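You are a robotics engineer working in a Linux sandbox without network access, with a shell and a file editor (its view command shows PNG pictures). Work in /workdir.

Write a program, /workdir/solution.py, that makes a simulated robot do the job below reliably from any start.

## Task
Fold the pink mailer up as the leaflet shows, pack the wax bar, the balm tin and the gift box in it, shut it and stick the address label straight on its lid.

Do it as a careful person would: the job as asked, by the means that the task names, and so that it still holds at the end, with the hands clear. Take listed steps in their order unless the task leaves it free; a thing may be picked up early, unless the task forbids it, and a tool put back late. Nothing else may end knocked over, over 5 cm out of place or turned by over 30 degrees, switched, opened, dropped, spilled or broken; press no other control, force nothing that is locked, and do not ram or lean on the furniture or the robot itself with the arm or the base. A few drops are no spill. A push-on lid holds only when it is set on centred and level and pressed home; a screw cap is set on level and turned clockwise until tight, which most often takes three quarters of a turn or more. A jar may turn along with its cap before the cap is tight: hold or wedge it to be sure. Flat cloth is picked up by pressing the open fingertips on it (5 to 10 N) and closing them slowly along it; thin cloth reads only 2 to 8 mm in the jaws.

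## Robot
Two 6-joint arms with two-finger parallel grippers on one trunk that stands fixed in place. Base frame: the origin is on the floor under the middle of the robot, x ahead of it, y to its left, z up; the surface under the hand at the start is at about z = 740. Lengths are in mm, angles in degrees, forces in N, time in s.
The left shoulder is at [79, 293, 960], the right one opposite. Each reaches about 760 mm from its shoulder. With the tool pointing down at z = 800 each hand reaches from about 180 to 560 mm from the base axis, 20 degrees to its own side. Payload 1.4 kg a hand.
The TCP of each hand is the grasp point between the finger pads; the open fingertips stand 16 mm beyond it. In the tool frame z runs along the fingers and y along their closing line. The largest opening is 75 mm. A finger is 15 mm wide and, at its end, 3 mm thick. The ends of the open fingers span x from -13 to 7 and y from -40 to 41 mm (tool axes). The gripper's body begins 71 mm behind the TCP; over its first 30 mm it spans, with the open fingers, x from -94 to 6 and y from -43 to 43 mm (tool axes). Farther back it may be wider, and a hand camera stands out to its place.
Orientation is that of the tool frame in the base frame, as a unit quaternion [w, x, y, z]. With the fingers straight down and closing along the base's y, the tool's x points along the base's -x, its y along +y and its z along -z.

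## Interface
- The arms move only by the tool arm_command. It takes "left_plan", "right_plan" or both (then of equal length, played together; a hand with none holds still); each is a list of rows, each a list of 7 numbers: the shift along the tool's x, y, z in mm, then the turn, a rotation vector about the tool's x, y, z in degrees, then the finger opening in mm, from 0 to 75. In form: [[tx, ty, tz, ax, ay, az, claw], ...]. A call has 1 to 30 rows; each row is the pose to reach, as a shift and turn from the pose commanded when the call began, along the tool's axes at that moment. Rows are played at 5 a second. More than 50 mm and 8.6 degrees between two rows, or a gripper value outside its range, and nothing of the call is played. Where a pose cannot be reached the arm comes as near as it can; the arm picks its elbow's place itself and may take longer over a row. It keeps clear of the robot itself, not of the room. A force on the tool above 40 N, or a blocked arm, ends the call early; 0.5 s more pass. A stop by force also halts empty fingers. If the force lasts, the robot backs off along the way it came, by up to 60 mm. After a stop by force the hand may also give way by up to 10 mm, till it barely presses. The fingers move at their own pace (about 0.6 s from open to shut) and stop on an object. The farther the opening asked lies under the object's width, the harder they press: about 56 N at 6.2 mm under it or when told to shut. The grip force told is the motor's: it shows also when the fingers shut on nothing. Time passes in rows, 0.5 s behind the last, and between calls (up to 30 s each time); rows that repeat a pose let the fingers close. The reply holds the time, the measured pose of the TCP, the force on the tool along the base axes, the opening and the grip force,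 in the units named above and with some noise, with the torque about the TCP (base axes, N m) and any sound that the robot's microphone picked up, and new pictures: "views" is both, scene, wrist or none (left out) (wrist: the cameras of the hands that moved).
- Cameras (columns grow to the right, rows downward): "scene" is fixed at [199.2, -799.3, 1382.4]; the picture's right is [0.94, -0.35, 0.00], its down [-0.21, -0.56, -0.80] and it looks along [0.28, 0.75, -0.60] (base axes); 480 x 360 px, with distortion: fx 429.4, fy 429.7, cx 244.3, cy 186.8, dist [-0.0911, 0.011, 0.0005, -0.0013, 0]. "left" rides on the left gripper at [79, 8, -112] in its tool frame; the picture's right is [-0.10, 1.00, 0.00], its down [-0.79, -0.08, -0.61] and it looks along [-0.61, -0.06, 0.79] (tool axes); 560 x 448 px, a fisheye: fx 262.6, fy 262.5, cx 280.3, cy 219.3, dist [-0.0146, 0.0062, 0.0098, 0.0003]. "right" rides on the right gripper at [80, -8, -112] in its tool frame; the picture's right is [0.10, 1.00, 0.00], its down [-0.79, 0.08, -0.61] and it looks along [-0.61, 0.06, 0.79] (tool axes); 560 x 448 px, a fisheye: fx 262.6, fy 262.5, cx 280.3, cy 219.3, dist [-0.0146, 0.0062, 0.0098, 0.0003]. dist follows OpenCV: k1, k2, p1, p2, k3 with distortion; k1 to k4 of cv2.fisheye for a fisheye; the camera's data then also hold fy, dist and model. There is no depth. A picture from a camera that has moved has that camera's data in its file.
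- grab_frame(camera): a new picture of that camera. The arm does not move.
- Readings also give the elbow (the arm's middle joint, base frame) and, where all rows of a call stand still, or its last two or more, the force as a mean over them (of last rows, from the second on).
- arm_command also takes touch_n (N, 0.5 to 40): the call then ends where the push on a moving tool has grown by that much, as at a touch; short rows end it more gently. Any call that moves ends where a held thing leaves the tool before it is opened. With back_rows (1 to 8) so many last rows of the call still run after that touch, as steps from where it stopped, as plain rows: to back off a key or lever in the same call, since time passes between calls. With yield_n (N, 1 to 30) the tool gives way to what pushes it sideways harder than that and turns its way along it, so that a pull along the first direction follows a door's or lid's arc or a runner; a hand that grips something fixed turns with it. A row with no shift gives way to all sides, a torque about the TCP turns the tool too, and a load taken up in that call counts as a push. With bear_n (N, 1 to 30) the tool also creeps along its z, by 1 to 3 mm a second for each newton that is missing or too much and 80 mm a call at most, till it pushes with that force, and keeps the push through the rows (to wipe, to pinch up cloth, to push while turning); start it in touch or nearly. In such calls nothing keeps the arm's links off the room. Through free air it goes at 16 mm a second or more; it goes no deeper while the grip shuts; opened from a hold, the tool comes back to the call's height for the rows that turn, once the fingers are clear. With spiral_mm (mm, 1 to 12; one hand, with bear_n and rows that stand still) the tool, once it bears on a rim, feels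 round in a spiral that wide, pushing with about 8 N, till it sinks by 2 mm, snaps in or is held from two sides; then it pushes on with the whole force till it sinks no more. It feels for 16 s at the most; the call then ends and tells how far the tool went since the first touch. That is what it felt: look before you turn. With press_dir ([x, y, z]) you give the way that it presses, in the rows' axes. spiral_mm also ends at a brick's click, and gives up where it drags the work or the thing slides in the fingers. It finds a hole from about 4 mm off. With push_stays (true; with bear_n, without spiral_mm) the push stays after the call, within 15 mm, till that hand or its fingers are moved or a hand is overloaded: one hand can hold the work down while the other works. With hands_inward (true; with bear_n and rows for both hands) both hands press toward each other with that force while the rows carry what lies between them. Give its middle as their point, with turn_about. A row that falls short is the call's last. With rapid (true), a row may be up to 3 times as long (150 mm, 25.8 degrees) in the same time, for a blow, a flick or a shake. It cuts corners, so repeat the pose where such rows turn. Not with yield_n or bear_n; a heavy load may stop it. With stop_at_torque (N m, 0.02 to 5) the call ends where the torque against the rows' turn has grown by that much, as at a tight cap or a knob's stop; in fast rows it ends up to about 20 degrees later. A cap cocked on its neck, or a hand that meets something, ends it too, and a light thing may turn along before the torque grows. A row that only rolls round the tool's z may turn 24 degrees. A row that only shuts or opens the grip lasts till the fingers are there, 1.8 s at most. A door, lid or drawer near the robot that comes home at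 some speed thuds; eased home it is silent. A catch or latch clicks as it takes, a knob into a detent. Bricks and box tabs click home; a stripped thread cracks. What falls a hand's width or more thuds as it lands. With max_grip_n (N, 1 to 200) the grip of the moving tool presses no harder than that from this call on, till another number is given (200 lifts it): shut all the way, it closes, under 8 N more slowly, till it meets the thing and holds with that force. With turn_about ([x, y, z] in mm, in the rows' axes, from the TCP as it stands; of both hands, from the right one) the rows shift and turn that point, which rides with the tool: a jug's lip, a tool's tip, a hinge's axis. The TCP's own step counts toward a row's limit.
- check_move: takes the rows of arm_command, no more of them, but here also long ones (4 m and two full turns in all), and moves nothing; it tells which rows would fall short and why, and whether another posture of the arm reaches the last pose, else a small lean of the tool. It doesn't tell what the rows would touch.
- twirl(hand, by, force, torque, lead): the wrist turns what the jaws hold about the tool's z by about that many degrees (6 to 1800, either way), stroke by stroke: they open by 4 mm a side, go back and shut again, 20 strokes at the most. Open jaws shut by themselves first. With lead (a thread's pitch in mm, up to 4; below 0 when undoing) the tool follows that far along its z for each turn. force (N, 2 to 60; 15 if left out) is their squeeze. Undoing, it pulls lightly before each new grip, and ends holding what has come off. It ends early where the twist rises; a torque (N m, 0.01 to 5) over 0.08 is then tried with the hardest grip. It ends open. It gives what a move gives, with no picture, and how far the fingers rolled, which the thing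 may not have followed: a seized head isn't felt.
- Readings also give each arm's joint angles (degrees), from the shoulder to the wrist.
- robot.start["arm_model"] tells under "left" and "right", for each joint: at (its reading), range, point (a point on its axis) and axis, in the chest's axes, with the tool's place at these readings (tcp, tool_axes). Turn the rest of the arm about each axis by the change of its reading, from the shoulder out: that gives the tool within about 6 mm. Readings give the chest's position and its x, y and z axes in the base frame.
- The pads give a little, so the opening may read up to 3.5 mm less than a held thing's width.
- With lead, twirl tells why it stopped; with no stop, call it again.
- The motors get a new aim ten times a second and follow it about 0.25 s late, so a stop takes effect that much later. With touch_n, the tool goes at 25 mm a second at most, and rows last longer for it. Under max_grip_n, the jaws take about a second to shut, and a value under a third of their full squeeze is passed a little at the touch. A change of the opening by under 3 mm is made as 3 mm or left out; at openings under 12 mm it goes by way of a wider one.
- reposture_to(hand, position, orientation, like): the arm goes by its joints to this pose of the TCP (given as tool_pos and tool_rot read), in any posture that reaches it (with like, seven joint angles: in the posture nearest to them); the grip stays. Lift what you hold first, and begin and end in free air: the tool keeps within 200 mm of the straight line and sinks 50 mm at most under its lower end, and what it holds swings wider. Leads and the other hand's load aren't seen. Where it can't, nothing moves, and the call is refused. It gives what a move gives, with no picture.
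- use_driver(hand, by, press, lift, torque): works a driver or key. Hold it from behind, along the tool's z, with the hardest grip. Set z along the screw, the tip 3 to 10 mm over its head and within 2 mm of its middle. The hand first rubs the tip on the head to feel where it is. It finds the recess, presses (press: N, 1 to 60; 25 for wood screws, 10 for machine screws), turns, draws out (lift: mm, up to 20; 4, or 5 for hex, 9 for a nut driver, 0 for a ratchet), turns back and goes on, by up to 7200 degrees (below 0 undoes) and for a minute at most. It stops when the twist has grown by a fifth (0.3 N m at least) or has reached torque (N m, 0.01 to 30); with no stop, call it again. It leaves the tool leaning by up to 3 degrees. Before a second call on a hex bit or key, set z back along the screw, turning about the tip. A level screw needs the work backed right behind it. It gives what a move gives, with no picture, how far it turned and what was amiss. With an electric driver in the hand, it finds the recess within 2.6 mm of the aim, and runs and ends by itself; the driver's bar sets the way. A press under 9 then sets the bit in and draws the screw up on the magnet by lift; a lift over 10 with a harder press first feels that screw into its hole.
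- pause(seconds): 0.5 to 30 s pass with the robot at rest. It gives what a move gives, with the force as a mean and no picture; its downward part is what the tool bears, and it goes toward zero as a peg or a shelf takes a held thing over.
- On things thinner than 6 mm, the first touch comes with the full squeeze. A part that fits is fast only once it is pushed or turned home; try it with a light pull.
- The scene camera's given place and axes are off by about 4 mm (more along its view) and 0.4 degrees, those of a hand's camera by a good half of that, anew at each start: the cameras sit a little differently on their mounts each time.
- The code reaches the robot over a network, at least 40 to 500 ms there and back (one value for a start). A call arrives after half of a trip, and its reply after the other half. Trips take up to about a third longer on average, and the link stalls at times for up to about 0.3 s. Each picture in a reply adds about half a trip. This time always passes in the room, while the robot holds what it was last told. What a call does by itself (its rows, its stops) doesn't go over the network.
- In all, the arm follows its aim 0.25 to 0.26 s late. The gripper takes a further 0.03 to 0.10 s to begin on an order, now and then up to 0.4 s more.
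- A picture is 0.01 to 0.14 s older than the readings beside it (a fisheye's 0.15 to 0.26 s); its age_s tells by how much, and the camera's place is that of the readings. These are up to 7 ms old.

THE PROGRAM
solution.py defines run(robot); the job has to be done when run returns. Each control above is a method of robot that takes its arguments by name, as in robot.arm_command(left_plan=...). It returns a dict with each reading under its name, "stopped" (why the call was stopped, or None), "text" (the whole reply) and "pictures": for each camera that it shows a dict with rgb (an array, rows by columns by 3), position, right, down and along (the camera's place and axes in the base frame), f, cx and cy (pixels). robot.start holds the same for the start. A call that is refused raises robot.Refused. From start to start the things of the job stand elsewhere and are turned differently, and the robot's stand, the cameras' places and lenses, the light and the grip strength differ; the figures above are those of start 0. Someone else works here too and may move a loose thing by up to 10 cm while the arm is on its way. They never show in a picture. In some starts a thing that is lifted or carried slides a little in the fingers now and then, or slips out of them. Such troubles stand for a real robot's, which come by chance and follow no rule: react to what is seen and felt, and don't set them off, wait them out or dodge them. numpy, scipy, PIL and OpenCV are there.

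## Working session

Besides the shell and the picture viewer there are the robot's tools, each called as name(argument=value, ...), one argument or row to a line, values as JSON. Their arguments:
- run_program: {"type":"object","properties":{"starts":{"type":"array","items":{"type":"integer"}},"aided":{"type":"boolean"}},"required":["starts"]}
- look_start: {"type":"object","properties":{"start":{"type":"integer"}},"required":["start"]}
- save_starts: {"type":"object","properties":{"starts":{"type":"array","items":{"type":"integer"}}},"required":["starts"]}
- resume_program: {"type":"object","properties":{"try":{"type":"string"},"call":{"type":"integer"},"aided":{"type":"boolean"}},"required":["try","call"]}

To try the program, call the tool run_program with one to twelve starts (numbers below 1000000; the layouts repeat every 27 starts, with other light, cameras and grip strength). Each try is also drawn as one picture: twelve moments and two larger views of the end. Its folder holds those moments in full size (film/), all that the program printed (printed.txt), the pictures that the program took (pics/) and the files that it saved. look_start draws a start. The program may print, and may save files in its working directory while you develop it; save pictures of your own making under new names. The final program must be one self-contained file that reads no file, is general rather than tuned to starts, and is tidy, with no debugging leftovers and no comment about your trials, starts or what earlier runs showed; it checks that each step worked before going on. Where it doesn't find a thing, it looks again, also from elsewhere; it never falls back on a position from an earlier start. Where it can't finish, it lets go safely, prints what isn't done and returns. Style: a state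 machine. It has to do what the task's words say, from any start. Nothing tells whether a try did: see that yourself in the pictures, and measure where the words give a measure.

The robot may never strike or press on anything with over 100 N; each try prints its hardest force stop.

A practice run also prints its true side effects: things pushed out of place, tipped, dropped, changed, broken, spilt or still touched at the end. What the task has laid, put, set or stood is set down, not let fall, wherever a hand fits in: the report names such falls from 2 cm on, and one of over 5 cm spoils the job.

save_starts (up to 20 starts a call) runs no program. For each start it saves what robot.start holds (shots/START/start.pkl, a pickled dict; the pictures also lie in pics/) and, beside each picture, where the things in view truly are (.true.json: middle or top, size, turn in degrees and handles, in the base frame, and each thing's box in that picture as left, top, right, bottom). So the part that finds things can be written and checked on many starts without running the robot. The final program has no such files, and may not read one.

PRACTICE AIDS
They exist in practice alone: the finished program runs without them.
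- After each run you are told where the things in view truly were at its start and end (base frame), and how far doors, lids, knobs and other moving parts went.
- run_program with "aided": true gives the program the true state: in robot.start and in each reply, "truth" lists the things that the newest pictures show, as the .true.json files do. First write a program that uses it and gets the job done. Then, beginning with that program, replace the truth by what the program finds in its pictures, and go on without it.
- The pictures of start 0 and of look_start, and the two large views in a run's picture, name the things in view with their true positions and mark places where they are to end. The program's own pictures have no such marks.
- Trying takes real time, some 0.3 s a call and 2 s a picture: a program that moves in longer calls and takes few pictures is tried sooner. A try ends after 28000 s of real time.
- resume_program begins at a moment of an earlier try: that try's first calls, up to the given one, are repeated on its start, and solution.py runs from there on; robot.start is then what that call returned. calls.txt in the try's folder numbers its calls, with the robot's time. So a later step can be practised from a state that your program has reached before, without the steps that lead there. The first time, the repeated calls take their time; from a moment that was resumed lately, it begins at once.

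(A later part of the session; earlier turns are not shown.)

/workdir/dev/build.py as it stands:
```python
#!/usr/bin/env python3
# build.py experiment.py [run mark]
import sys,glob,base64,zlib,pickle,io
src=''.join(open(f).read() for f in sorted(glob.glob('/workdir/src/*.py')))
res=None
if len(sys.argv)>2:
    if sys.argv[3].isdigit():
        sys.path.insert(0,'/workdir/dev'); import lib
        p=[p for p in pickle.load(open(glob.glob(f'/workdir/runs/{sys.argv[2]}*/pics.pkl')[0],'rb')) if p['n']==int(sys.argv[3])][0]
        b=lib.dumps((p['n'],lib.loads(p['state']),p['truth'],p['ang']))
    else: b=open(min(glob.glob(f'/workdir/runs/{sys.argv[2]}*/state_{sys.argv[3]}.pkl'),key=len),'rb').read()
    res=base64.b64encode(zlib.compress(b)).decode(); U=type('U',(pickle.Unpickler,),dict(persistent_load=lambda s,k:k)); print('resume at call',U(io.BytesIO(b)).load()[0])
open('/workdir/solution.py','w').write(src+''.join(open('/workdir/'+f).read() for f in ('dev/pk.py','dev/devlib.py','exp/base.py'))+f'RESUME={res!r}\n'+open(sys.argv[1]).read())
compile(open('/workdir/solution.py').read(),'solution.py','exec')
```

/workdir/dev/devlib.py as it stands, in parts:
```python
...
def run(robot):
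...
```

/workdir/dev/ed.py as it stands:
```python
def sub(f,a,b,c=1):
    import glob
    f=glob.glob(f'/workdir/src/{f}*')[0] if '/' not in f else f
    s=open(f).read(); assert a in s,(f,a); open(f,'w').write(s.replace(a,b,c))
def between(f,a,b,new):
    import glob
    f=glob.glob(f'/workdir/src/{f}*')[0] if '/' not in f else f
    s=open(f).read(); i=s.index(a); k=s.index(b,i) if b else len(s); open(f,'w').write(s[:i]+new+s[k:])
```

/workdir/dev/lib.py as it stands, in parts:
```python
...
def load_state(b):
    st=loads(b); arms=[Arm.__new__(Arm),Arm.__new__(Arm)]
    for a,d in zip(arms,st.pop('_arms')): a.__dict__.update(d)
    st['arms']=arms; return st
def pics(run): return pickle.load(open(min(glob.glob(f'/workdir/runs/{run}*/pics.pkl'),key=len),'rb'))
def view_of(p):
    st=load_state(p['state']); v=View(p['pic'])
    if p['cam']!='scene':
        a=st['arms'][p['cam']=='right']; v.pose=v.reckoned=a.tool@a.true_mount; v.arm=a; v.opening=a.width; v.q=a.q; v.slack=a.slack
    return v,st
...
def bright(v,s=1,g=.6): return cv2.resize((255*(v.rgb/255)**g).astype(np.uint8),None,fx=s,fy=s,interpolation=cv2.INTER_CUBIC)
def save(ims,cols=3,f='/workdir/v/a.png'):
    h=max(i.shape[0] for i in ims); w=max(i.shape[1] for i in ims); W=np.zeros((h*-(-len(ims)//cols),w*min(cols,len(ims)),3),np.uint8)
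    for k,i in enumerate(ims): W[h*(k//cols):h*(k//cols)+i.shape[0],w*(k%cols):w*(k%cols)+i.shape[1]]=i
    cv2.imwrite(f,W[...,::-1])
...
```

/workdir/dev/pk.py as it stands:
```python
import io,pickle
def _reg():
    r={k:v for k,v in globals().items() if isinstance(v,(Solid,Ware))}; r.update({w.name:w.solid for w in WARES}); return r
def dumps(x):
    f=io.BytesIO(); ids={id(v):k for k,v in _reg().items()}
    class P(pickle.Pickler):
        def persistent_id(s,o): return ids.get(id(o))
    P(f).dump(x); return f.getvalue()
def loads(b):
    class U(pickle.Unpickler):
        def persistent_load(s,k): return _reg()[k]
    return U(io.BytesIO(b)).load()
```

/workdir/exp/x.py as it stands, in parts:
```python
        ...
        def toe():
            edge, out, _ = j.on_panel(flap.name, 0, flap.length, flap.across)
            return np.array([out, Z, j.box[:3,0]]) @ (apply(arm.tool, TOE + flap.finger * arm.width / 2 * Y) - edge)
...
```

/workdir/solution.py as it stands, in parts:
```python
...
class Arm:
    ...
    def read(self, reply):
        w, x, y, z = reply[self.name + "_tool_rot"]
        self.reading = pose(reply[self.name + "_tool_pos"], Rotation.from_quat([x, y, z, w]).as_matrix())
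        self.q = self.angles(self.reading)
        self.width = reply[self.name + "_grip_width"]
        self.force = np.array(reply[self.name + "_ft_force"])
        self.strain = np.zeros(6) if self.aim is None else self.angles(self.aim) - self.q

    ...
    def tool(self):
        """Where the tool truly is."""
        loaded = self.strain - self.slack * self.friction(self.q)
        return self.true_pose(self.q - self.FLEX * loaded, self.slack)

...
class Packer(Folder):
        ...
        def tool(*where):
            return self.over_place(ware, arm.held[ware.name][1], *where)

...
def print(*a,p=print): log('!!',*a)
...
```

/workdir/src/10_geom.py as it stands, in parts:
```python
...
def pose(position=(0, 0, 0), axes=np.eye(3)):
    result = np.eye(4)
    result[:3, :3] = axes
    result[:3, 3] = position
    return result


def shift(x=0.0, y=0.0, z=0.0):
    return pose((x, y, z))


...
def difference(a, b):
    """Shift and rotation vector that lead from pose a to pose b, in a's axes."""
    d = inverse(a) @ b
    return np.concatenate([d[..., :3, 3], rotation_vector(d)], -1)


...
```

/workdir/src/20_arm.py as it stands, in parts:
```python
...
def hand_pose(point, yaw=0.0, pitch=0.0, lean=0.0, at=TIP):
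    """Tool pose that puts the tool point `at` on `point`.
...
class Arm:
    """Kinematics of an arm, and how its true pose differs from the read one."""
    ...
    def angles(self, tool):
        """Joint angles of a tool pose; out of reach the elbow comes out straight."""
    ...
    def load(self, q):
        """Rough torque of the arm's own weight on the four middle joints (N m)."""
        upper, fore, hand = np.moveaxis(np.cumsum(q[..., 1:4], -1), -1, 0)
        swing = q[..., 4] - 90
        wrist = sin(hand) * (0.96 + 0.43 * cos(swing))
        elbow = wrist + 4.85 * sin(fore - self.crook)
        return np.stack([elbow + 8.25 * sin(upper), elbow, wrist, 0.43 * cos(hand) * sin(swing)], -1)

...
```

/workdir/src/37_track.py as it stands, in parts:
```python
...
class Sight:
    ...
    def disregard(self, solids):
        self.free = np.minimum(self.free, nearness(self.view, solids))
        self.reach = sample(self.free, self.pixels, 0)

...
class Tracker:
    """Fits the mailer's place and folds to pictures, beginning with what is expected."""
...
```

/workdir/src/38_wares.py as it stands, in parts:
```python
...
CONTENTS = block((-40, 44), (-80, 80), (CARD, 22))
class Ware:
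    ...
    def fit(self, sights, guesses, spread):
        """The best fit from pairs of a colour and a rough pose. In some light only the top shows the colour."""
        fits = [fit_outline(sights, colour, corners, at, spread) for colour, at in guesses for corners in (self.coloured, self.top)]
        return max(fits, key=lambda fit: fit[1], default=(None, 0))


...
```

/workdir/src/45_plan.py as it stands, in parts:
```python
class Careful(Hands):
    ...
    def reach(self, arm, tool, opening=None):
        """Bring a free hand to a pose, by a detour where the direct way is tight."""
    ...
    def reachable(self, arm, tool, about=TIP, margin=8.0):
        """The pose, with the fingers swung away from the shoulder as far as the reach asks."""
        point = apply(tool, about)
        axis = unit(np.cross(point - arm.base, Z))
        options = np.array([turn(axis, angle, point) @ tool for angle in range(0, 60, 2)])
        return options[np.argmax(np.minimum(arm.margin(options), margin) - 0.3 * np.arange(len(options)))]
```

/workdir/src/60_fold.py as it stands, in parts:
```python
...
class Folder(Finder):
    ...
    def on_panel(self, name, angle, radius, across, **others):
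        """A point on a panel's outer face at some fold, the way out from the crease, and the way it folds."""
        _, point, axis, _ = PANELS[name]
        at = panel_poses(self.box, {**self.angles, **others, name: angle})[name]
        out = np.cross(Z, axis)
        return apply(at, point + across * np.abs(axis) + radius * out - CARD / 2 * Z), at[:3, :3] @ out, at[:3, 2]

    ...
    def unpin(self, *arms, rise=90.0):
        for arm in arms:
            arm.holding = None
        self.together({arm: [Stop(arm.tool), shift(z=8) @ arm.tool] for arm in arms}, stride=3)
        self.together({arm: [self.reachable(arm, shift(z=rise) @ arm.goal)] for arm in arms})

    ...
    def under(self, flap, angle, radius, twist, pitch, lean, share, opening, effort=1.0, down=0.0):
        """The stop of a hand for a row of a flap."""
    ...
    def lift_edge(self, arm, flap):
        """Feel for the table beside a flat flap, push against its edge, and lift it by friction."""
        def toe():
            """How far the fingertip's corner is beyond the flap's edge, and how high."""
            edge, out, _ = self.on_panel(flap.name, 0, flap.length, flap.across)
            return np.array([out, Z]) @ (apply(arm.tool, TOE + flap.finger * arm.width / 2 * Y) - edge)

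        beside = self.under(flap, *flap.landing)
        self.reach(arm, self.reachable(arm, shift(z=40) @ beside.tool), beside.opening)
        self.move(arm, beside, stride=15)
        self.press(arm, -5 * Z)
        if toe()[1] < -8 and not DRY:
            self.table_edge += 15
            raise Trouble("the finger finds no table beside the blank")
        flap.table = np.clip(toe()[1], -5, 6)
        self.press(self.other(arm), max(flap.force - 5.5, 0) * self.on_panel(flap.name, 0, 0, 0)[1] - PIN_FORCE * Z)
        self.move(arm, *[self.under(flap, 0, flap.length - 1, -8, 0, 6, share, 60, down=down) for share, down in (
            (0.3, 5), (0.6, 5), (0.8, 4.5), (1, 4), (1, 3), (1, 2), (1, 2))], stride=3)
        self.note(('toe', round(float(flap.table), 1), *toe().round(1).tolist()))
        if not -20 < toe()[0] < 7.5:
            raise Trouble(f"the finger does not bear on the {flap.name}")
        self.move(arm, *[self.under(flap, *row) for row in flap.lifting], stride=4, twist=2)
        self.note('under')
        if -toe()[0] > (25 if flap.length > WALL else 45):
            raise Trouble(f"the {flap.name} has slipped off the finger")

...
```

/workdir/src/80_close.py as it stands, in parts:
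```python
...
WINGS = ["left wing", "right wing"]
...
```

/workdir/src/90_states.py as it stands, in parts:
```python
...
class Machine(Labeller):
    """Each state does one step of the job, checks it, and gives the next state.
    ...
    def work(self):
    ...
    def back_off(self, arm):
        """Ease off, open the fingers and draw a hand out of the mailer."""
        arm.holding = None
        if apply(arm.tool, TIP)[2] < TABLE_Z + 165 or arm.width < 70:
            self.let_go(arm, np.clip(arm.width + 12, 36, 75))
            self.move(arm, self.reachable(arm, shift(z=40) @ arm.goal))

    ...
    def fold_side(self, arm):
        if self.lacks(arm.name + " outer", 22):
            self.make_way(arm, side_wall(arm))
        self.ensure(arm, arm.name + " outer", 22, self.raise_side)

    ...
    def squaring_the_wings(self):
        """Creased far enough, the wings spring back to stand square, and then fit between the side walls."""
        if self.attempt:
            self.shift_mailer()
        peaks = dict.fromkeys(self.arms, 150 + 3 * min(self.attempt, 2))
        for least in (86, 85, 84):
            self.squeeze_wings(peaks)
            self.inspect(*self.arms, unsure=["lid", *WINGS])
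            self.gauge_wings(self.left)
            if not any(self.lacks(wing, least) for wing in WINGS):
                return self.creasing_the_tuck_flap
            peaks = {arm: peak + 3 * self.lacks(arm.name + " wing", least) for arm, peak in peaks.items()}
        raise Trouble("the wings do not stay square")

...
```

```bash
cd /workdir && cp bak/final_149.py solution.py; grep -v '^\[.*\(above\|beside\)' runs/157*/log.txt | cut -c1-200; cat > /tmp/t9.py <<'E'
exec(open('dev/lib.py').read())
P=[p for p in pics('157') if p['cam']=='right']; ims=[]
for p in P:
    v,st=view_of(p)
    if v.arm.tool[2,3]<790: ims.append(bright(v,2)[180:620,280:920]); print(p['n'])
save(ims[:4],2)
E
python3 /tmp/t9.py
```

```text
0 above [ 8.7 38.7 -0.5] err [ 0.7 -0.8  1.4  0.1  0.2 -0.1] q [12. 63. 50. 61. 84. -1.] strain [ 0.4  1.6 -1.2  0.6  0.6  0.8]
0 beside [7.7 1.5 1.1] err [-1.1  0.3 -1.2  0.4 -0.3  0. ] q [12. 70. 45. 60. 85. -1.] strain [ 0.3  1.9 -0.9 -0.6  0.4  0.5]
0 pressed [5.5 1.1 0.5] err [-0.8  2.4 -0.7  0.4 -0.2  0.1] q [12. 70. 46. 60. 85. -1.] strain [ 0.2  3.6  1.4 -1.1  0.8 -0.8]
[149] pressed  | r (72,-119,4) (1,2,1) F(1,1,8) w60
0 pushed [7.8 2.8 1.4] err [-0.6 -8.  -2.   1.2 -0.1  0.8] q [13. 70. 43. 62. 84.  1.] strain [ 3.4 -1.8 -0.4 -1.7 -8.7  2.2]
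[151] pushed  | r (74,-120,5) (2,-8,1) F(1,-9,-1) w60
[159] seen (447,-68,4) [-1.   1.5 -0.2] sh1.00 front=73/73 LFE=-12/-12 RFE=86/84
1 above [ 9.7 39.2 -1. ] err [ 1.2 -1.6  0.9  0.3  0.5 -0. ] q [12. 63. 49. 62. 85. -1.] strain [ 0.5  1.2 -0.3 -0.1  0.4  0.8]
1 beside [8.2 1.9 1.1] err [-1.  -0.1 -1.7  0.4 -0.5  0.1] q [12. 69. 46. 60. 85. -1.] strain [ 0.4  2.3 -1.8 -0.1  0.4  0.5]
1 pressed [6.3 1.  0.1] err [-0.4  1.7 -0.5  0.7 -0.3  0.2] q [13. 69. 46. 60. 85. -1.] strain [ 0.1  3.8  1.  -0.9  0.6 -0.9]
[162] pressed  | r (72,-119,4) (0,2,1) F(-1,1,6) w60
1 pushed [7.7 3.  1.2] err [-0.4 -7.8 -2.1  1.6  0.1  0.8] q [13. 71. 43. 62. 85.  1.] strain [ 3.2 -2.2  0.4 -2.3 -9.   2.1]
[164] pushed  | r (73,-120,5) (2,-8,1) F(4,-7,-1) w60
[172] seen (447,-68,4) [-0.7  1.4 -0.2] sh1.00 
2 above [ 8.8 38.7 -1. ] err [ 1.1 -0.8  1.3  0.1  0.3  0.2] q [12. 63. 49. 62. 84. -1.] strain [ 0.5  1.5 -1.   0.4  0.6  0.6]
2 beside [7.7 1.6 1.2] err [-1.   0.2 -1.4  0.1 -0.5 -0. ] q [12. 69. 46. 60. 84. -1.] strain [ 0.4  2.3 -1.9  0.   0.6  0.6]
2 pressed [6.5 1.4 0.3] err [-0.4  1.7 -0.8  0.8 -0.2  0. ] q [13. 70. 46. 60. 85. -1.] strain [ 0.1  3.7  1.2 -1.1  0.5 -0.8]
[175] pressed  | r (72,-120,4) (0,1,1) F(-1,0,8) w60
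2 pushed [8.7 2.9 1.6] err [-0.6 -8.7 -1.8  1.4 -0.   0.7] q [13. 70. 43. 62. 85.  0.] strain [ 3.3 -2.  -0.2 -1.8 -8.9  2.2]
[177] pushed  | r (74,-121,5) (2,-9,1) F(0,-8,0) w61
[185] seen (447,-68,4) [-1.3  1.3 -0.1] sh1.00 
== mark end 185 t 361.2
real 101.78 cpu 6.14 pics 12
150
152
163
165
176
178
```

View /workdir/v/a.png

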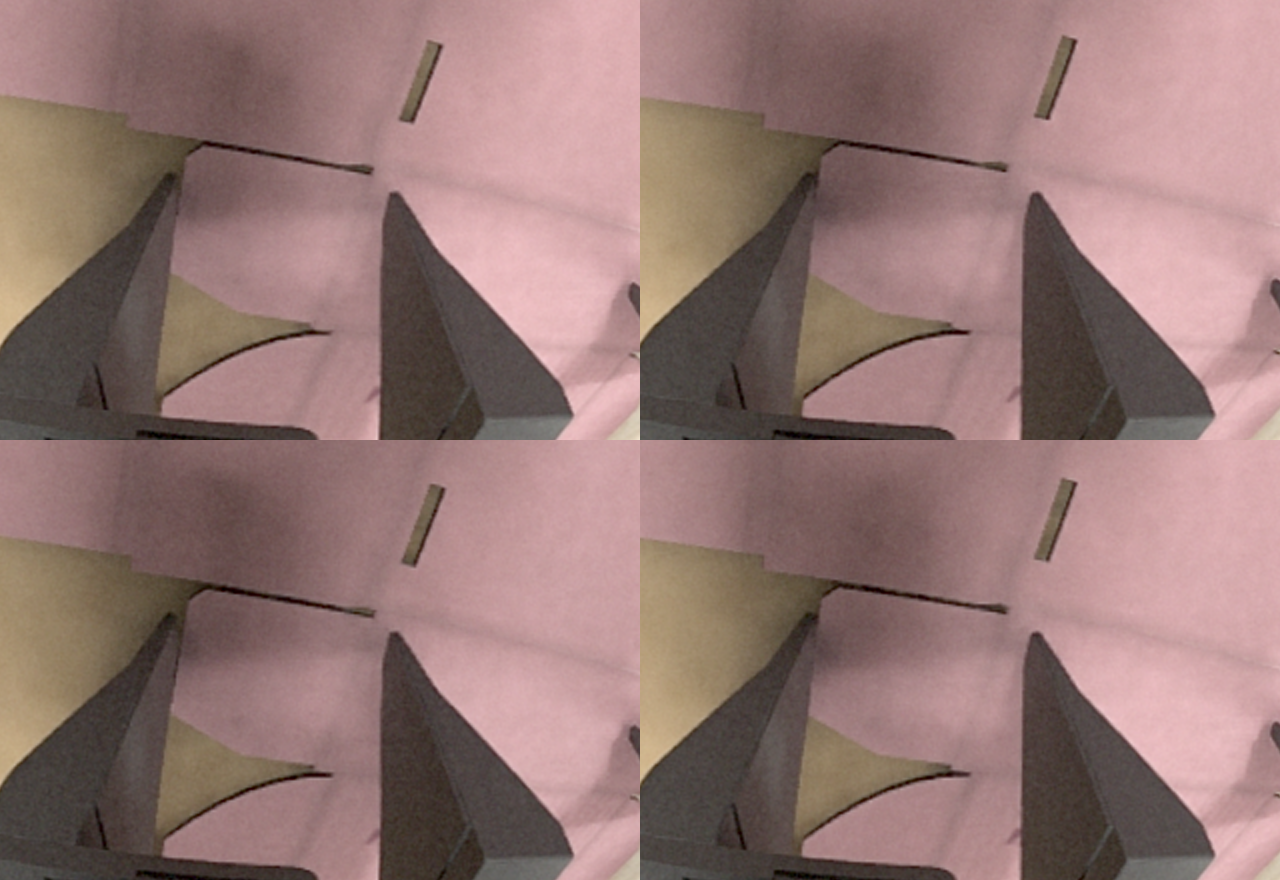

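```bash
cd /workdir && awk '/mark rolling_the_left_wall/{f=1} /mark packing/{f=0} f' runs/156_start4025*/log.txt | cut -c1-190; grep -n "LT=" runs/156_start4025*/log.txt | tail -3 | cut -c1-150; grep -n "clicks" src/40_motion.py; grep -n "self.holding\|self.held\|self.contact" src/20_arm.py; for f in runs/15[156]_*/log.txt runs/148_*/log.txt; do for k in LT RT; do grep -o "$k=[0-9.]*" $f | tail -1 | cut -d= -f2| tr '\n' ' '; done; done
```

```text
== mark rolling_the_left_wall 296 t 664.5
[300] upright [419.0, -5.0, 742.0] -1.0 0 front=80.3 LO=90 LT=7 LI=6 | l (29,88,120) (-2,-1,0) F(-2,2,1) w7
[301] rolled [419.0, -5.0, 741.0] -1.0 0 front=80.8 LFE=89 LO=88 LT=66 LI=80 | l (30,77,34) (-1,0,-1) F(-1,0,1) w41
[303] squared front=81.4 LT=75 LI=76 | l (30,73,18) (-4,-3,-2) F(0,0,28) w38
  ! 305 stopped in row 8 (left hand): the held thing left the tool; the commanded pose is now the measured one
[314] pinched [420.0, -6.0, 741.0] -1.0 0 front=82.5 LT=70 LI=110 | l (31,85,19) (-3,-4,-1) F(-3,-1,28) w9
[316] 4 back=88.5 | l (35,83,25) (1,-6,5) F(-2,-3,18) w15
  ! 321 heard: click, click
[321] pinched front=83.1 LT=80 LI=100 | l (35,86,24) (1,-3,4) F(1,3,15) w10
[323] 4 front=87.1 | l (33,83,22) (-1,-6,2) F(2,-3,17) w15
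[332] seen (420,-8,-1) [ 0.2 -1.2 -0.4] sh0.96 LFE=90/90 LBE=90/90 LO=90/90 LT=90/81 LI=90/99 RFE=86
== mark rolling_the_right_wall 332 t 730.6
[336] upright [420.0, -6.0, 742.0] -1.0 0 front=87.6 RO=90 RT=7 RI=6 | l (30,88,37) (1,-2,1) F(-1,1,12) w9 r (30,-88,119) (-2,2,-1) F(-1,-2,2) w8
[337] rolled [421.0, -6.0, 742.0] -1.0 0 RT=99 RI=41 | r (31,-74,36) (-1,4,1) F(-1,0,2) w41
[339] squared [421.0, -6.0, 741.0] -1.0 0 RI=52 | r (31,-73,17) (-3,3,-3) F(1,2,25) w38
  ! 341 heard: click, click
  ! 341 stopped in row 8 (right hand): the held thing left the tool; the commanded pose is now the measured one
[346] 4 [421.0, -5.0, 741.0] -1.0 0 front=88.3 RT=90 RI=90 | r (31,-86,18) (-3,3,-2) F(0,0,25) w16
   place [420. -10.   0.  18.  18.]
115:[314] pinched [420.0, -6.0, 741.0] -1.0 0 front=82.5 LT=70 LI=110 | l (31,85,19) (-3,-4,-1) F(-3,-1,28) w9
118:[321] pinched front=83.1 LT=80 LI=100 | l (35,86,24) (1,-3,4) F(1,3,15) w10
120:[332] seen (420,-8,-1) [ 0.2 -1.2 -0.4] sh0.96 LFE=90/90 LBE=90/90 LO=90/90 LT=90/81 LI=90/99 RFE=86
50:        self.clicks = 0
57:        self.clicks += sum(line.count("click") for line in self.reply["text"].splitlines() if line.startswith("heard"))
53:        self.held = {}                   # the solid that the hand carries, with its pose in the tool's frame
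54:        self.holding = None              # the part by which the hand keeps the mailer in place
141:        return self.twists(q, self.contact)[..., :3]
90 90 90 90 90 90 90 90 90 90 90 90 89 90 90 90 90 90 90 90 90 90 90 90 90 90 88 90 90 94 90 90 90 90 90 90 90 90 90 90 89 90 90 90 90 90 90 90 90 90 90 89 90 90 90 90 90 90 90 90 90 90 90 90 90 90 90 90 90 90 90 90 90 90 90 90 81 90 90 90 90 90 90 90 90 90 81 90 90 90 90 90 
```

```bash
cd /workdir && cat > /tmp/t10.py <<'E'
exec(open('dev/lib.py').read())
from multiprocessing import Pool
def one(run):
    P=pickle.load(open(run+'/pics.pkl','rb')); out=[]
    def sight(p):
        v,st=view_of(p); j=Machine.__new__(Machine); j.__dict__.update(st); j.left,j.right=j.arms; j.look=lambda a:v
        s=j.sight(v.arm); s.disregard([(CONTENTS,j.box)]); return s,j
    for i,p in enumerate(P):
        if p['cam']!='left': continue
        st=load_state(p['state'])
        if st['angles'].get('left wing',0)>60 and st['angles'].get('tuck',0)<20 and np.abs(difference(st['box']@hand_pose((-50,0,150),0,40),st['arms'][0].tool)).max()<15:
            row=[]
            for ix in ((i-2,i-1),(i,i+1),(i,),(i-2,i-1,i)):
                S=[sight(P[k]) for k in ix]; j=S[-1][1]
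                f=Tracker([s for s,_ in S],j.box,{**j.angles,'left wing':88,'right wing':88},j.locked).fit(WINGS)
                row+=[f.angles[w] for w in WINGS]
            out.append((run[-4:],[p['ang'][w] for w in WINGS],row))
    return out
with Pool(2) as pool: R=sum(pool.map(one,sorted(glob.glob('runs/156_*'))),[])
E=np.array([np.array(r[2])-np.tile(r[1],4) for r in R])
for r,e in zip(R,E): print(r[0],np.array(r[1]),e)
print(E.mean(0),E.std(0))
E
python3 /tmp/t10.py
```

```text
2046 [88.5 88.6] [ 0.8  1.9 -1.8 -2.7 -1.9 -2.4 -1.5 -2. ]
3060 [88.8 88.6] [-0.3  1.6 -2.4 -2.2 -2.6 -1.8 -2.  -1.7]
3061 [88.8 89.2] [-0.4 -1.6 -2.6 -1.9 -2.8 -1.5 -1.9 -2. ]
4024 [86.6 89.5] [-0.4  1.1 -1.7 -2.5 -2.5 -1.8 -1.6 -2. ]
4024 [92.7 90.7] [-1.1 -1.1 -2.1 -2.7 -2.8 -1.  -1.8 -2.3]
4025 [87.9 88. ] [ 0.1  2.8 -2.  -1.9 -2.4 -1.5 -1.6 -1.7]
4025 [90.9 88.4] [-0.5  2.6 -2.3 -2.  -2.6 -1.5 -1.9 -1.8]
4026 [88.9 88.9] [-0.3  1.4 -2.4 -2.3 -2.7 -1.9 -1.8 -2.2]
4027 [88.7 87.5] [ 0.2 -2.  -2.2 -2.3 -2.5 -2.3 -1.4 -2.5]
4027 [89.6 91.8] [-0.  -2.6 -2.2 -2.6 -2.5 -2.2 -1.5 -2.7]
4029 [88.5 87.7] [-0.   2.8 -2.2 -1.8 -2.4 -1.5 -1.9 -1.7]
4029 [88.5 87.7] [ 0.5 -0.9 -2.4 -1.8 -2.8 -2.1 -1.8 -2. ]
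4030 [88.5 88.4] [-0.1 -1.  -2.3 -1.9 -2.6 -1.9 -2.  -1.8]
4031 [89.1 89. ] [-0.3  3.1 -2.2 -1.5 -2.3 -1.7 -1.8 -1.6]
4034 [87.4 89.3] [ 1.4  1.6 -2.1 -2.3 -2.5 -2.2 -1.3 -2.5]
4034 [90.7 89.4] [ 0.4 -1.6 -2.6 -1.9 -2.9 -1.4 -2.1 -2.2]
[ 0.   0.5 -2.2 -2.2 -2.6 -1.8 -1.7 -2. ] [0.6 1.9 0.2 0.4 0.2 0.4 0.2 0.3]
```

```bash
cd /workdir && cat > /tmp/e4.py <<'E'
exec(open('dev/ed.py').read())
sub('90',"for least in (86, 85, 84):","for least in (84, 83, 82):")
sub('90','''out of the mailer."""
        arm.holding = None
''','''out of the mailer."""
        if arm.holding == "floor":
            self.unpin(arm, rise=20)
        arm.holding = None
''')
sub('20',"""        self.held = {}     ""","""        self.doubt = 0                   # how much nearer to an edge the fingertips may be than they read
        self.held = {}     """)
sub('60',"""        beside = self.under(flap, *flap.landing)
        self.reach(arm, self.reachable(arm, shift(z=40) @ beside.tool), beside.opening)
""","""        beside, outward = self.under(flap, *flap.landing), self.on_panel(flap.name, 0, 0, 0)[1]
        beside.tool = pose(arm.doubt * outward) @ beside.tool
        self.reach(arm, self.reachable(arm, shift(z=40) @ beside.tool), beside.opening)
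""")
sub('60',"max(flap.force - 5.5, 0) * self.on_panel(flap.name, 0, 0, 0)[1] - PIN","max(flap.force - 5.5, 0) * outward - PIN")
sub('60',"""        if not -20 < toe()[0] < 7.5:
""","""        if not -20 < toe()[0] < 7.5 + arm.doubt:
            arm.doubt = min(arm.doubt + 4, 8)
""")
E
python3 /tmp/e4.py; for r in 4027 4029; do awk '/mark raising_the_front_wall/{f=1} /mark folding_the_right/{f=0} f' runs/156_start$r*/log.txt | head -16 | cut -c1-190; done; grep -B3 -A2 "force" runs/156_start{3061,4034}/log.txt | cut -d- -f2- | cut -c1-220; for f in runs/15[156]_*/log.txt runs/148_*/log.txt; do grep -h "Trouble" $f; done | sed -E 's/[0-9-]+ (deg|mm)/N \1/' | sort | uniq -c | sort -rn | cut -c1-150
```

```text
== mark raising_the_front_wall 54 t 94.1
[59] seen (452,-146,4) [-0.8  2.  -0. ] sh0.99 
[64] ('toe', 0.7, -4.7, 1.0) [456.0, -145.0, 741.0] 6.0 0  | l (46,23,6) (-5,2,-2) F(5,-4,14) w61 r (-88,-59,5) (4,-4,1) F(-7,-1,-1) w61
[66] under [461.0, -145.0, 741.0] 9.0 0  | l (47,26,6) (-5,5,-2) F(5,-2,16) w60 r (-30,-55,71) (65,-9,48) F(-1,0,2) w60

!! Trouble while raising the front wall: the front has slipped off the finger.
[73] seen (462,-142,10) [1.  0.5 0. ] sh1.00 
== mark raising_the_front_wall+ 73 t 136.5
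== mark placing_the_blank+ 75 t 143.7
[79] seen (462,-142,9) [0.8 0.9 0.1] sh0.99 
   place [ 470. -138.    0.    7.   16.]
[83] ('steer', [3.6, 0.6, -7.0], [-3.7, 0.4, -7.0]) [464.0, -142.0, 741.0] 1.0 0  | l (28,143,3) (-4,2,-2) F(-5,2,8) w0 r (-25,-134,4) (-11,2,-1) F(4,0,6) w0
[84] ('steer', [3.9, 0.6, -6.9], [-2.9, 0.4, -7.4]) [464.0, -142.0, 742.0] 0.0 0  | l (29,143,3) (-3,3,-2) F(-4,-1,8) w0 r (-26,-133,4) (-12,2,-1) F(1,-1,5) w0
[85] ('steer', [4.2, 0.4, -6.8], [-2.1, 0.4, -7.8]) [467.0, -142.0, 741.0] -1.0 0  | l (40,141,4) (8,1,-1) F(0,-2,3) w0 r (-25,-133,4) (-11,3,-1) F(0,0,5) w0
[86] ('steer', [3.5, 0.3, -6.4], [-1.3, 0.3, -8.2]) [468.0, -142.0, 742.0] -1.0 0  | l (60,140,5) (29,0,0) F(3,-2,1) w0 r (-26,-133,4) (-12,2,-1) F(0,1,4) w0
[86] dragged  |
== mark raising_the_front_wall 67 t 126.5
[72] seen (438,-114,5) [-3.1  0.  -0.4] sh0.99 
[77] ('toe', -3.7, -6.9, -0.4)  | l (49,20,6) (-1,-2,-2) F(6,-4,17) w60 r (-86,-63,4) (6,-8,4) F(-8,-1,-1) w61
[79] under [441.0, -115.0, 741.0] 6.0 0 front=7.2 | r (-94,-50,19) (0,-4,1) F(-12,-2,4) w60
[80] over [449.0, -111.0, 741.0] 10.0 0 front=61.8 | l (55,26,6) (4,5,-2) F(2,-4,15) w60 r (-58,-52,54) (3,-3,3) F(-7,-2,3) w30
[81] ('front', 90, 1.0) [450.0, -111.0, 741.0] 11.0 0 front=83.4 | r (-37,-48,51) (10,1,6) F(-4,0,1) w20
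[82] ('front', 110, np.float64(1.0)) front=86.5 | r (-34,-50,43) (-4,0,0) F(-5,0,2) w20
[83] ('front', 127, np.float64(1.0)) front=88.2 | r (-32,-51,31) (-15,-2,-5) F(-6,1,3) w20
[86] ('front', 146, np.float64(2.1)) [451.0, -110.0, 741.0] 12.0 0 front=83.9 | l (56,29,6) (6,7,-2) F(1,-4,16) w60 r (-30,-60,6) (-25,-11,-18) F(-6,2,3) w20
[86] peak  |
[92] seen (452,-109,12) [-1.2 -0.5 -0. ] sh1.00 front=50/50

!! Trouble while raising the front wall: the front stands at 50 degrees.
[95] seen (456,-108,12) [ 3.1 -0.6 -0.1] sh1.00 
== mark raising_the_front_wall+ 95 t 188.0
[98] over front=87.3 | r (-53,-55,56) (8,-6,2) F(-5,0,-2) w29
[348] 4  | r (41,-87,30) (7,2,10) F(-4,0,22) w16
[354] pinched RT=72 | r (38,-92,26) (4,-3,6) F(-3,-2,31) w9
  ! 355 heard: click, click
runs/156_start3061/log.txt:  ! 355 stopped in row 1 (right hand): the force on the tool passed its limit at 43 N (the readings are from after the stop); the commanded pose is now the measured one
[360] 10 front=88.9 back=88.9 RT=92 RI=88 | r (37,-87,24) (3,0,4) F(-2,0,27) w19
   place [420. -10.   0.  18.  18.]
-
[304] upright [423.0, -2.0, 742.0] -5.0 0 front=87.7 RBE=90 RO=90 RT=7 RI=6 | l (28,88,34) (-1,-1,-2) F(-1,-1,11) w9 r (31,-89,120) (-1,1,1) F(-1,-3,1) w10
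[305] rolled [423.0, -2.0, 741.0] -5.0 0 RFE=89 RT=98 RI=41 | r (32,-75,36) (1,3,1) F(-1,0,2) w44
[307] squared RI=54 | r (31,-74,19) (-3,2,-1) F(3,-1,26) w37
runs/156_start4034/log.txt:  ! 311 stopped in row 2 (right hand): the force on the tool passed its limit at 40 N (the readings are from after the stop); the commanded pose is now the measured one
[320] pinched [423.0, -1.0, 741.0] -5.0 0 front=87.1 back=86.5 RT=69 RI=108 | r (33,-85,22) (-1,2,2) F(-3,-5,33) w11
[322] 4  | r (36,-83,26) (2,4,6) F(-1,0,18) w16
     14 !! Trouble while folding the right ears: the right front ear stands at N degrees.
     11 !! Trouble while pressing the lid shut: the lid stands at N degrees.
      7 !! Trouble while raising the front wall: the front has slipped off the finger.
      5 !! Trouble while squaring the wings: there is no room for the left hand.
      5 !! Trouble while folding the right ears: the finger does not bear on the right back ear.
      4 !! Trouble while packing: the wax bar has been moved.
      3 !! Trouble while packing: the balm tin has been moved.
      2 !! Trouble while rolling the left wall: the arm was stopped: stopped in row 8 (right hand): the force on the tool passed its limit at 40 N (th
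      2 !! Trouble while raising the front wall: the front stands at N degrees.
      2 !! Trouble while folding the left ears: the left front ear stands at N degrees.
      2 !! Trouble while finding the mailer: the pictures of the blank do not agree.
      1 !! Trouble while tucking the flap in: the arm was stopped: stopped in row 3 (right hand): the force on the tool passed its limit at 41 N (the 
      1 !! Trouble while placing the blank: the blank does not come along.
      1 !! Trouble while packing: the arm was stopped: stopped in row 8 (left hand): the held thing left the tool; the commanded pose is now the measu
```

```bash
cd /workdir && cat > exp/x.py <<'E'
def experiment(j):
    Arm.doubt=0
    first=getattr(j,j.state); j.__class__=type('J',(Job,),dict(finding_the_mailer=lambda s:first,raising_the_right_side=lambda s:(s.fold_side(s.right),s.giving_up)[1]))
    j.work()
E
echo "Arm.doubt=0" >> dev/lib.py; python3 dev/build.py exp/x.py 156_start4023 'folding_the_right_ears++'
```

```text
resume at call 146
```

resume_program(
  try="156_start4023",
  call=146,
  aided=true,
)

```text
start 4023: the program ran to its end; ended at 636 s after 146 calls; force stops 0; side effects: none; picture: runs/158_start4023/film.png
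truly, at the start (base frame, mm): pink mailer middle [362.0, -96.0, 741.0], turned -73.0 degrees; wax bar middle [435.0, 245.0, 753.0], turned -79.0 degrees; pink mailer inside top [366.0, -95.0, 743.0], turned -73.0 degrees; balm tin middle [350.0, 224.0, 753.0], turned -68.0 degrees; gift box middle [521.0, 266.0, 753.0], turned -72.0 degrees; address label middle [431.0, -420.0, 815.0], turned -54.0 degrees; order tray middle [435.0, 245.0, 744.0], turned -76.0 degrees; pink mailer left inner wall middle [303.0, 92.0, 741.0], turned to 0.0 degrees (shut 90.0, open 0.0); pink mailer left wall top middle [313.0, 58.0, 741.0], turned to 0.0 degrees (shut 90.0, open 0.0); pink mailer front wall middle [277.0, -123.0, 741.0], turned to 0.0 degrees (shut 90.0, open 0.0); pink mailer left back ear middle [411.0, 40.0, 741.0], turned to 0.0 degrees (shut 90.0, open 0.0); pink mailer left outer wall middle [324.0, 24.0, 741.0], turned to -0.0 degrees (shut 90.0, open 0.0); pink mailer left front ear middle [244.0, -13.0, 741.0], turned to -0.0 degrees (shut 90.0, open 0.0); pink mailer right front ear middle [313.0, -232.0, 741.0], turned to -0.0 degrees (shut 90.0, open 0.0); pink mailer left lid wing middle [499.0, 58.0, 741.0], turned to 0.0 degrees (shut 90.0, open 0.0); pink mailer right outer wall middle [400.0, -216.0, 741.0], turned to -0.0 degrees (shut 90.0, open 0.0)
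truly, at the end (base frame, mm): pink mailer middle [420.0, 21.0, 742.0], turned -91.0 degrees; pink mailer inside top [424.0, 21.0, 743.0], turned -91.0 degrees; balm tin middle [350.0, 224.0, 753.0], turned -68.0 degrees; gift box middle [521.0, 266.0, 753.0], turned -72.0 degrees; address label middle [431.0, -420.0, 815.0], turned -54.0 degrees; pink mailer left inner wall middle [422.0, 188.0, 815.0], turned to 1.2 degrees (shut 90.0, open 0.0); pink mailer left wall top middle [421.0, 164.0, 789.0], turned to 1.1 degrees (shut 90.0, open 0.0); pink mailer left back ear middle [509.0, 118.0, 765.0], turned to 72.4 degrees (shut 90.0, open 0.0); pink mailer right inner wall middle [419.0, -142.0, 818.0], turned to 1.4 degrees (shut 90.0, open 0.0); pink mailer left outer wall middle [421.0, 138.0, 764.0], turned to 44.3 degrees (shut 90.0, open 0.0); pink mailer left front ear middle [379.0, 113.0, 779.0], turned to 87.5 degrees (shut 90.0, open 0.0); pink mailer right wall top middle [419.0, -119.0, 791.0], turned to 1.3 degrees (shut 90.0, open 0.0); pink mailer front wall middle [354.0, 22.0, 772.0], turned to 72.4 degrees (shut 90.0, open 0.0); pink mailer back wall middle [509.0, 20.0, 742.0], turned to -0.0 degrees (shut 90.0, open 0.0); order tray middle [435.0, 245.0, 744.0], turned -76.0 degrees; pink mailer left lid wing middle [598.0, 126.0, 742.0], turned to 0.4 degrees (shut 90.0, open 0.0)
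truly, parts that move: pink mailer left inner wall turns from 90 (shut) to 0 (open) degrees: 0 at the start, 0 to 4.8 on the way, 1.2 at the end; pink mailer left wall top turns from 90 (shut) to 0 (open) degrees: 0 at the start, 0 to 5.7 on the way, 1.1 at the end; pink mailer front wall turns from 90 (shut) to 0 (open) degrees: 0 at the start, 0 to 73.5 on the way, 72.4 at the end; pink mailer left back ear turns from 90 (shut) to 0 (open) degrees: 0 at the start, 0 to 142.7 on the way, 72.4 at the end; pink mailer left outer wall turns from 90 (shut) to 0 (open) degrees: -0 at the start, -0 to 94.9 on the way, 44.3 at the end; pink mailer left front ear turns from 90 (shut) to 0 (open) degrees: -0 at the start, -11.8 to 150.1 on the way, 87.5 at the end; pink mailer right front ear turns from 90 (shut) to 0 (open) degrees: -0 at the start, -0 to 108 on the way, 83.5 at the end; pink mailer left lid wing turns from 90 (shut) to 0 (open) degrees: 0 at the start, 0 to 0.4 on the way, 0.4 at the end
```

```bash
cd /workdir && cp bak/final_149.py solution.py; cat runs/158*/log.txt | cut -c1-170
```

```text
== mark folding_the_right_ears 146 t 295.8
   place [450. -66.  -8.  15.  17.]
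[149] seen (448,-68,4) [ 0.4  1.8 -0. ] sh1.00 front=72/73 LFE=-12/-12 RFE=86/84
[154] ('toe', 1.1, 10.2, 2.9) [447.0, -71.0, 741.0] 4.0 0 front=72.7 RFE=84 | l (46,33,1) (-4,-1,-7) F(0,1,26) w60 r (72,-123,5) (0,-11,1) F(1,-8,0) w60

!! Trouble while folding the right ears: the finger does not bear on the right back ear.
[161] seen (447,-68,4) [-1.2  1.4 -0.2] sh1.00 
== mark folding_the_right_ears+ 161 t 323.7
   place [450. -66.  -8.  16.  17.]
[164] seen (448,-67,4) [ 0.1  2.  -0.1] sh1.00 
[169] ('toe', 1.2, 9.4, 2.8) RBE=2 | r (73,-122,5) (1,-10,1) F(4,-8,0) w60
[171] under RBE=40 | r (75,-90,31) (-6,24,8) F(2,-1,0) w60
[172] over LFE=-12 RBE=145 | r (80,-52,29) (3,4,0) F(-2,-2,1) w20
[177] seen (447,-67,4) [-1.   1.8 -0.3] sh1.00 RBE=74/74
== mark folding_the_left_ears 177 t 365.8
[182] seen (447,-68,4) [-1.4  1.1 -0. ] sh0.99 
   place [400. -82.   0. -10.  18.]
[186] carried [399.0, -85.0, 742.0] 0.0 0 front=73.5 RBE=74 | l (-25,149,174) (0,-1,-1) F(1,-1,0) w75 r (-70,-30,43) (-2,-1,0) F(-3,-2,10) w2
[192] seen (400,-84,0) [-0.8  0.4  0.1] sh0.99 
    pin (35, 90, 35) []
[197] seen (400,-85,0) [-0.8 -0.8  0.2] sh1.00 
    fold_front_ear (30, 50) [(10, 'knuckles', 'o knuckles', 8)]
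[199] swept [399.0, -85.0, 741.0] 0.0 0 front=70.5 LFE=150 | l (-37,51,40) (-4,-3,0) F(-1,2,0) w24 r (48,-32,5) (-3,2,-2) F(2,1,25) w60
[205] seen (401,-84,0) [0.3 0.6 0.1] sh1.00 LFE=91/88
[208] seen (401,-84,0) [ 0.3 -0.1  0.2] sh1.00 
[213] ('toe', -0.7, 1.2, 1.3) [399.0, -86.0, 741.0] 0.0 0 LFE=88 | l (69,114,4) (-3,2,2) F(3,4,-1) w60
[215] under LBE=10 | l (79,115,20) (-2,0,0) F(0,5,-1) w60
[216] over front=71.0 LBE=143 | l (80,51,28) (3,-5,1) F(-1,1,2) w21
[221] seen (400,-84,0) [-0.7  0.1  0.1] sh1.00 LBE=73/73
== mark raising_the_left_side 221 t 470.9
   place [ 380. -106.    0.    5.   12.]
[227] carried [379.0, -109.0, 742.0] 0.0 0 front=71.5 | l (-25,151,174) (0,1,-1) F(2,-1,0) w75 r (-72,-30,43) (-4,0,0) F(-4,2,8) w2
[233] seen (380,-105,0) [-0.4  1.  -0.1] sh0.99 
    pin (35, 90, 35) [(11, 'camera', 'feeder', 0)]
[238] seen (379,-107,0) [-0.7 -0.3  0.1] sh1.00 
[243] ('toe', -0.5, 0.8, 0.1) [379.0, -108.0, 741.0] 0.0 0  | l (-11,199,3) (-1,1,0) F(0,4,-2) w61 r (48,-33,5) (-3,1,-2) F(1,0,25) w60
[245] under LO=3 | l (-1,200,22) (0,0,0) F(2,4,-2) w61
[247] over LFE=105 LO=95 LT=6 LI=5 | l (-5,63,120) (1,0,2) F(-1,2,0) w60
[251] seen (380,-107,0) [ 0.  -0.6 -0.1] sh0.99 LFE=92/88 LO=50
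== mark <lambda> 251 t 543.2
[256] seen (380,-105,0) [-0.4  1.2 -0.1] sh0.99 
   place [420.  22.   0. -18.  18.]
[260] carried [419.0, 16.0, 742.0] -1.0 0 front=72.6 LFE=88 LO=46 LT=1 LI=1 | l (-25,150,176) (0,0,1) F(-2,0,-1) w75 r (-72,-32,44) (-2,-2,1) F(0,-2,6) w2
[266] seen (421,23,-1) [-0.1  0.8 -0.1] sh0.99 LO=45/44
    pin (35, 90, 15) []
[271] seen (421,23,-1) [-0.3  0.4  0.1] sh0.98 LFE=87/88
[276] ('toe', 0.3, 1.0, 1.7) [420.0, 21.0, 741.0] -1.0 0 front=72.2 LBE=72 | l (49,38,2) (-2,2,-3) F(2,-1,25) w60 r (-11,-200,4) (-1,-2,1) F(0,-5,-1) w59
[278] under RO=3 RT=3 RI=2 | r (-1,-199,23) (0,1,1) F(1,-4,-2) w59
[280] over RFE=108 RO=96 RT=7 RI=5 | r (-5,-63,120) (1,1,1) F(-1,-2,1) w59
[284] seen (420,24,-1) [-0.8  1.  -0. ] sh0.97 RO=44
== mark giving_up 284 t 620.4
!! Not done: <lambda>, and the steps after it.
== mark None 292 t 636.1
== mark end 292 t 636.1
real 435.92 cpu 42.46 pics 34
```

```bash
cd /workdir && python3 dev/final.py && cp solution.py bak/final_159.py && cp -r src bak/src_159 && wc solution.py && grep -n "log(\|DRY\|self.note\|truth\|located(\|tracked(\|traceback\|open(" solution.py; diff bak/final_149.py solution.py | grep -c '^[<>]'
```

```text
undefined set()
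unused set()
unread attributes set()
unset attributes set()
lines 2676 longest 133 over 130: 8
  2676  15971 133621 solution.py
785:        self.shade = np.log(view.light + 15)
1026:        red, _, blue = np.moveaxis(np.log(view.rgb + 10), -1, 0)
86
```

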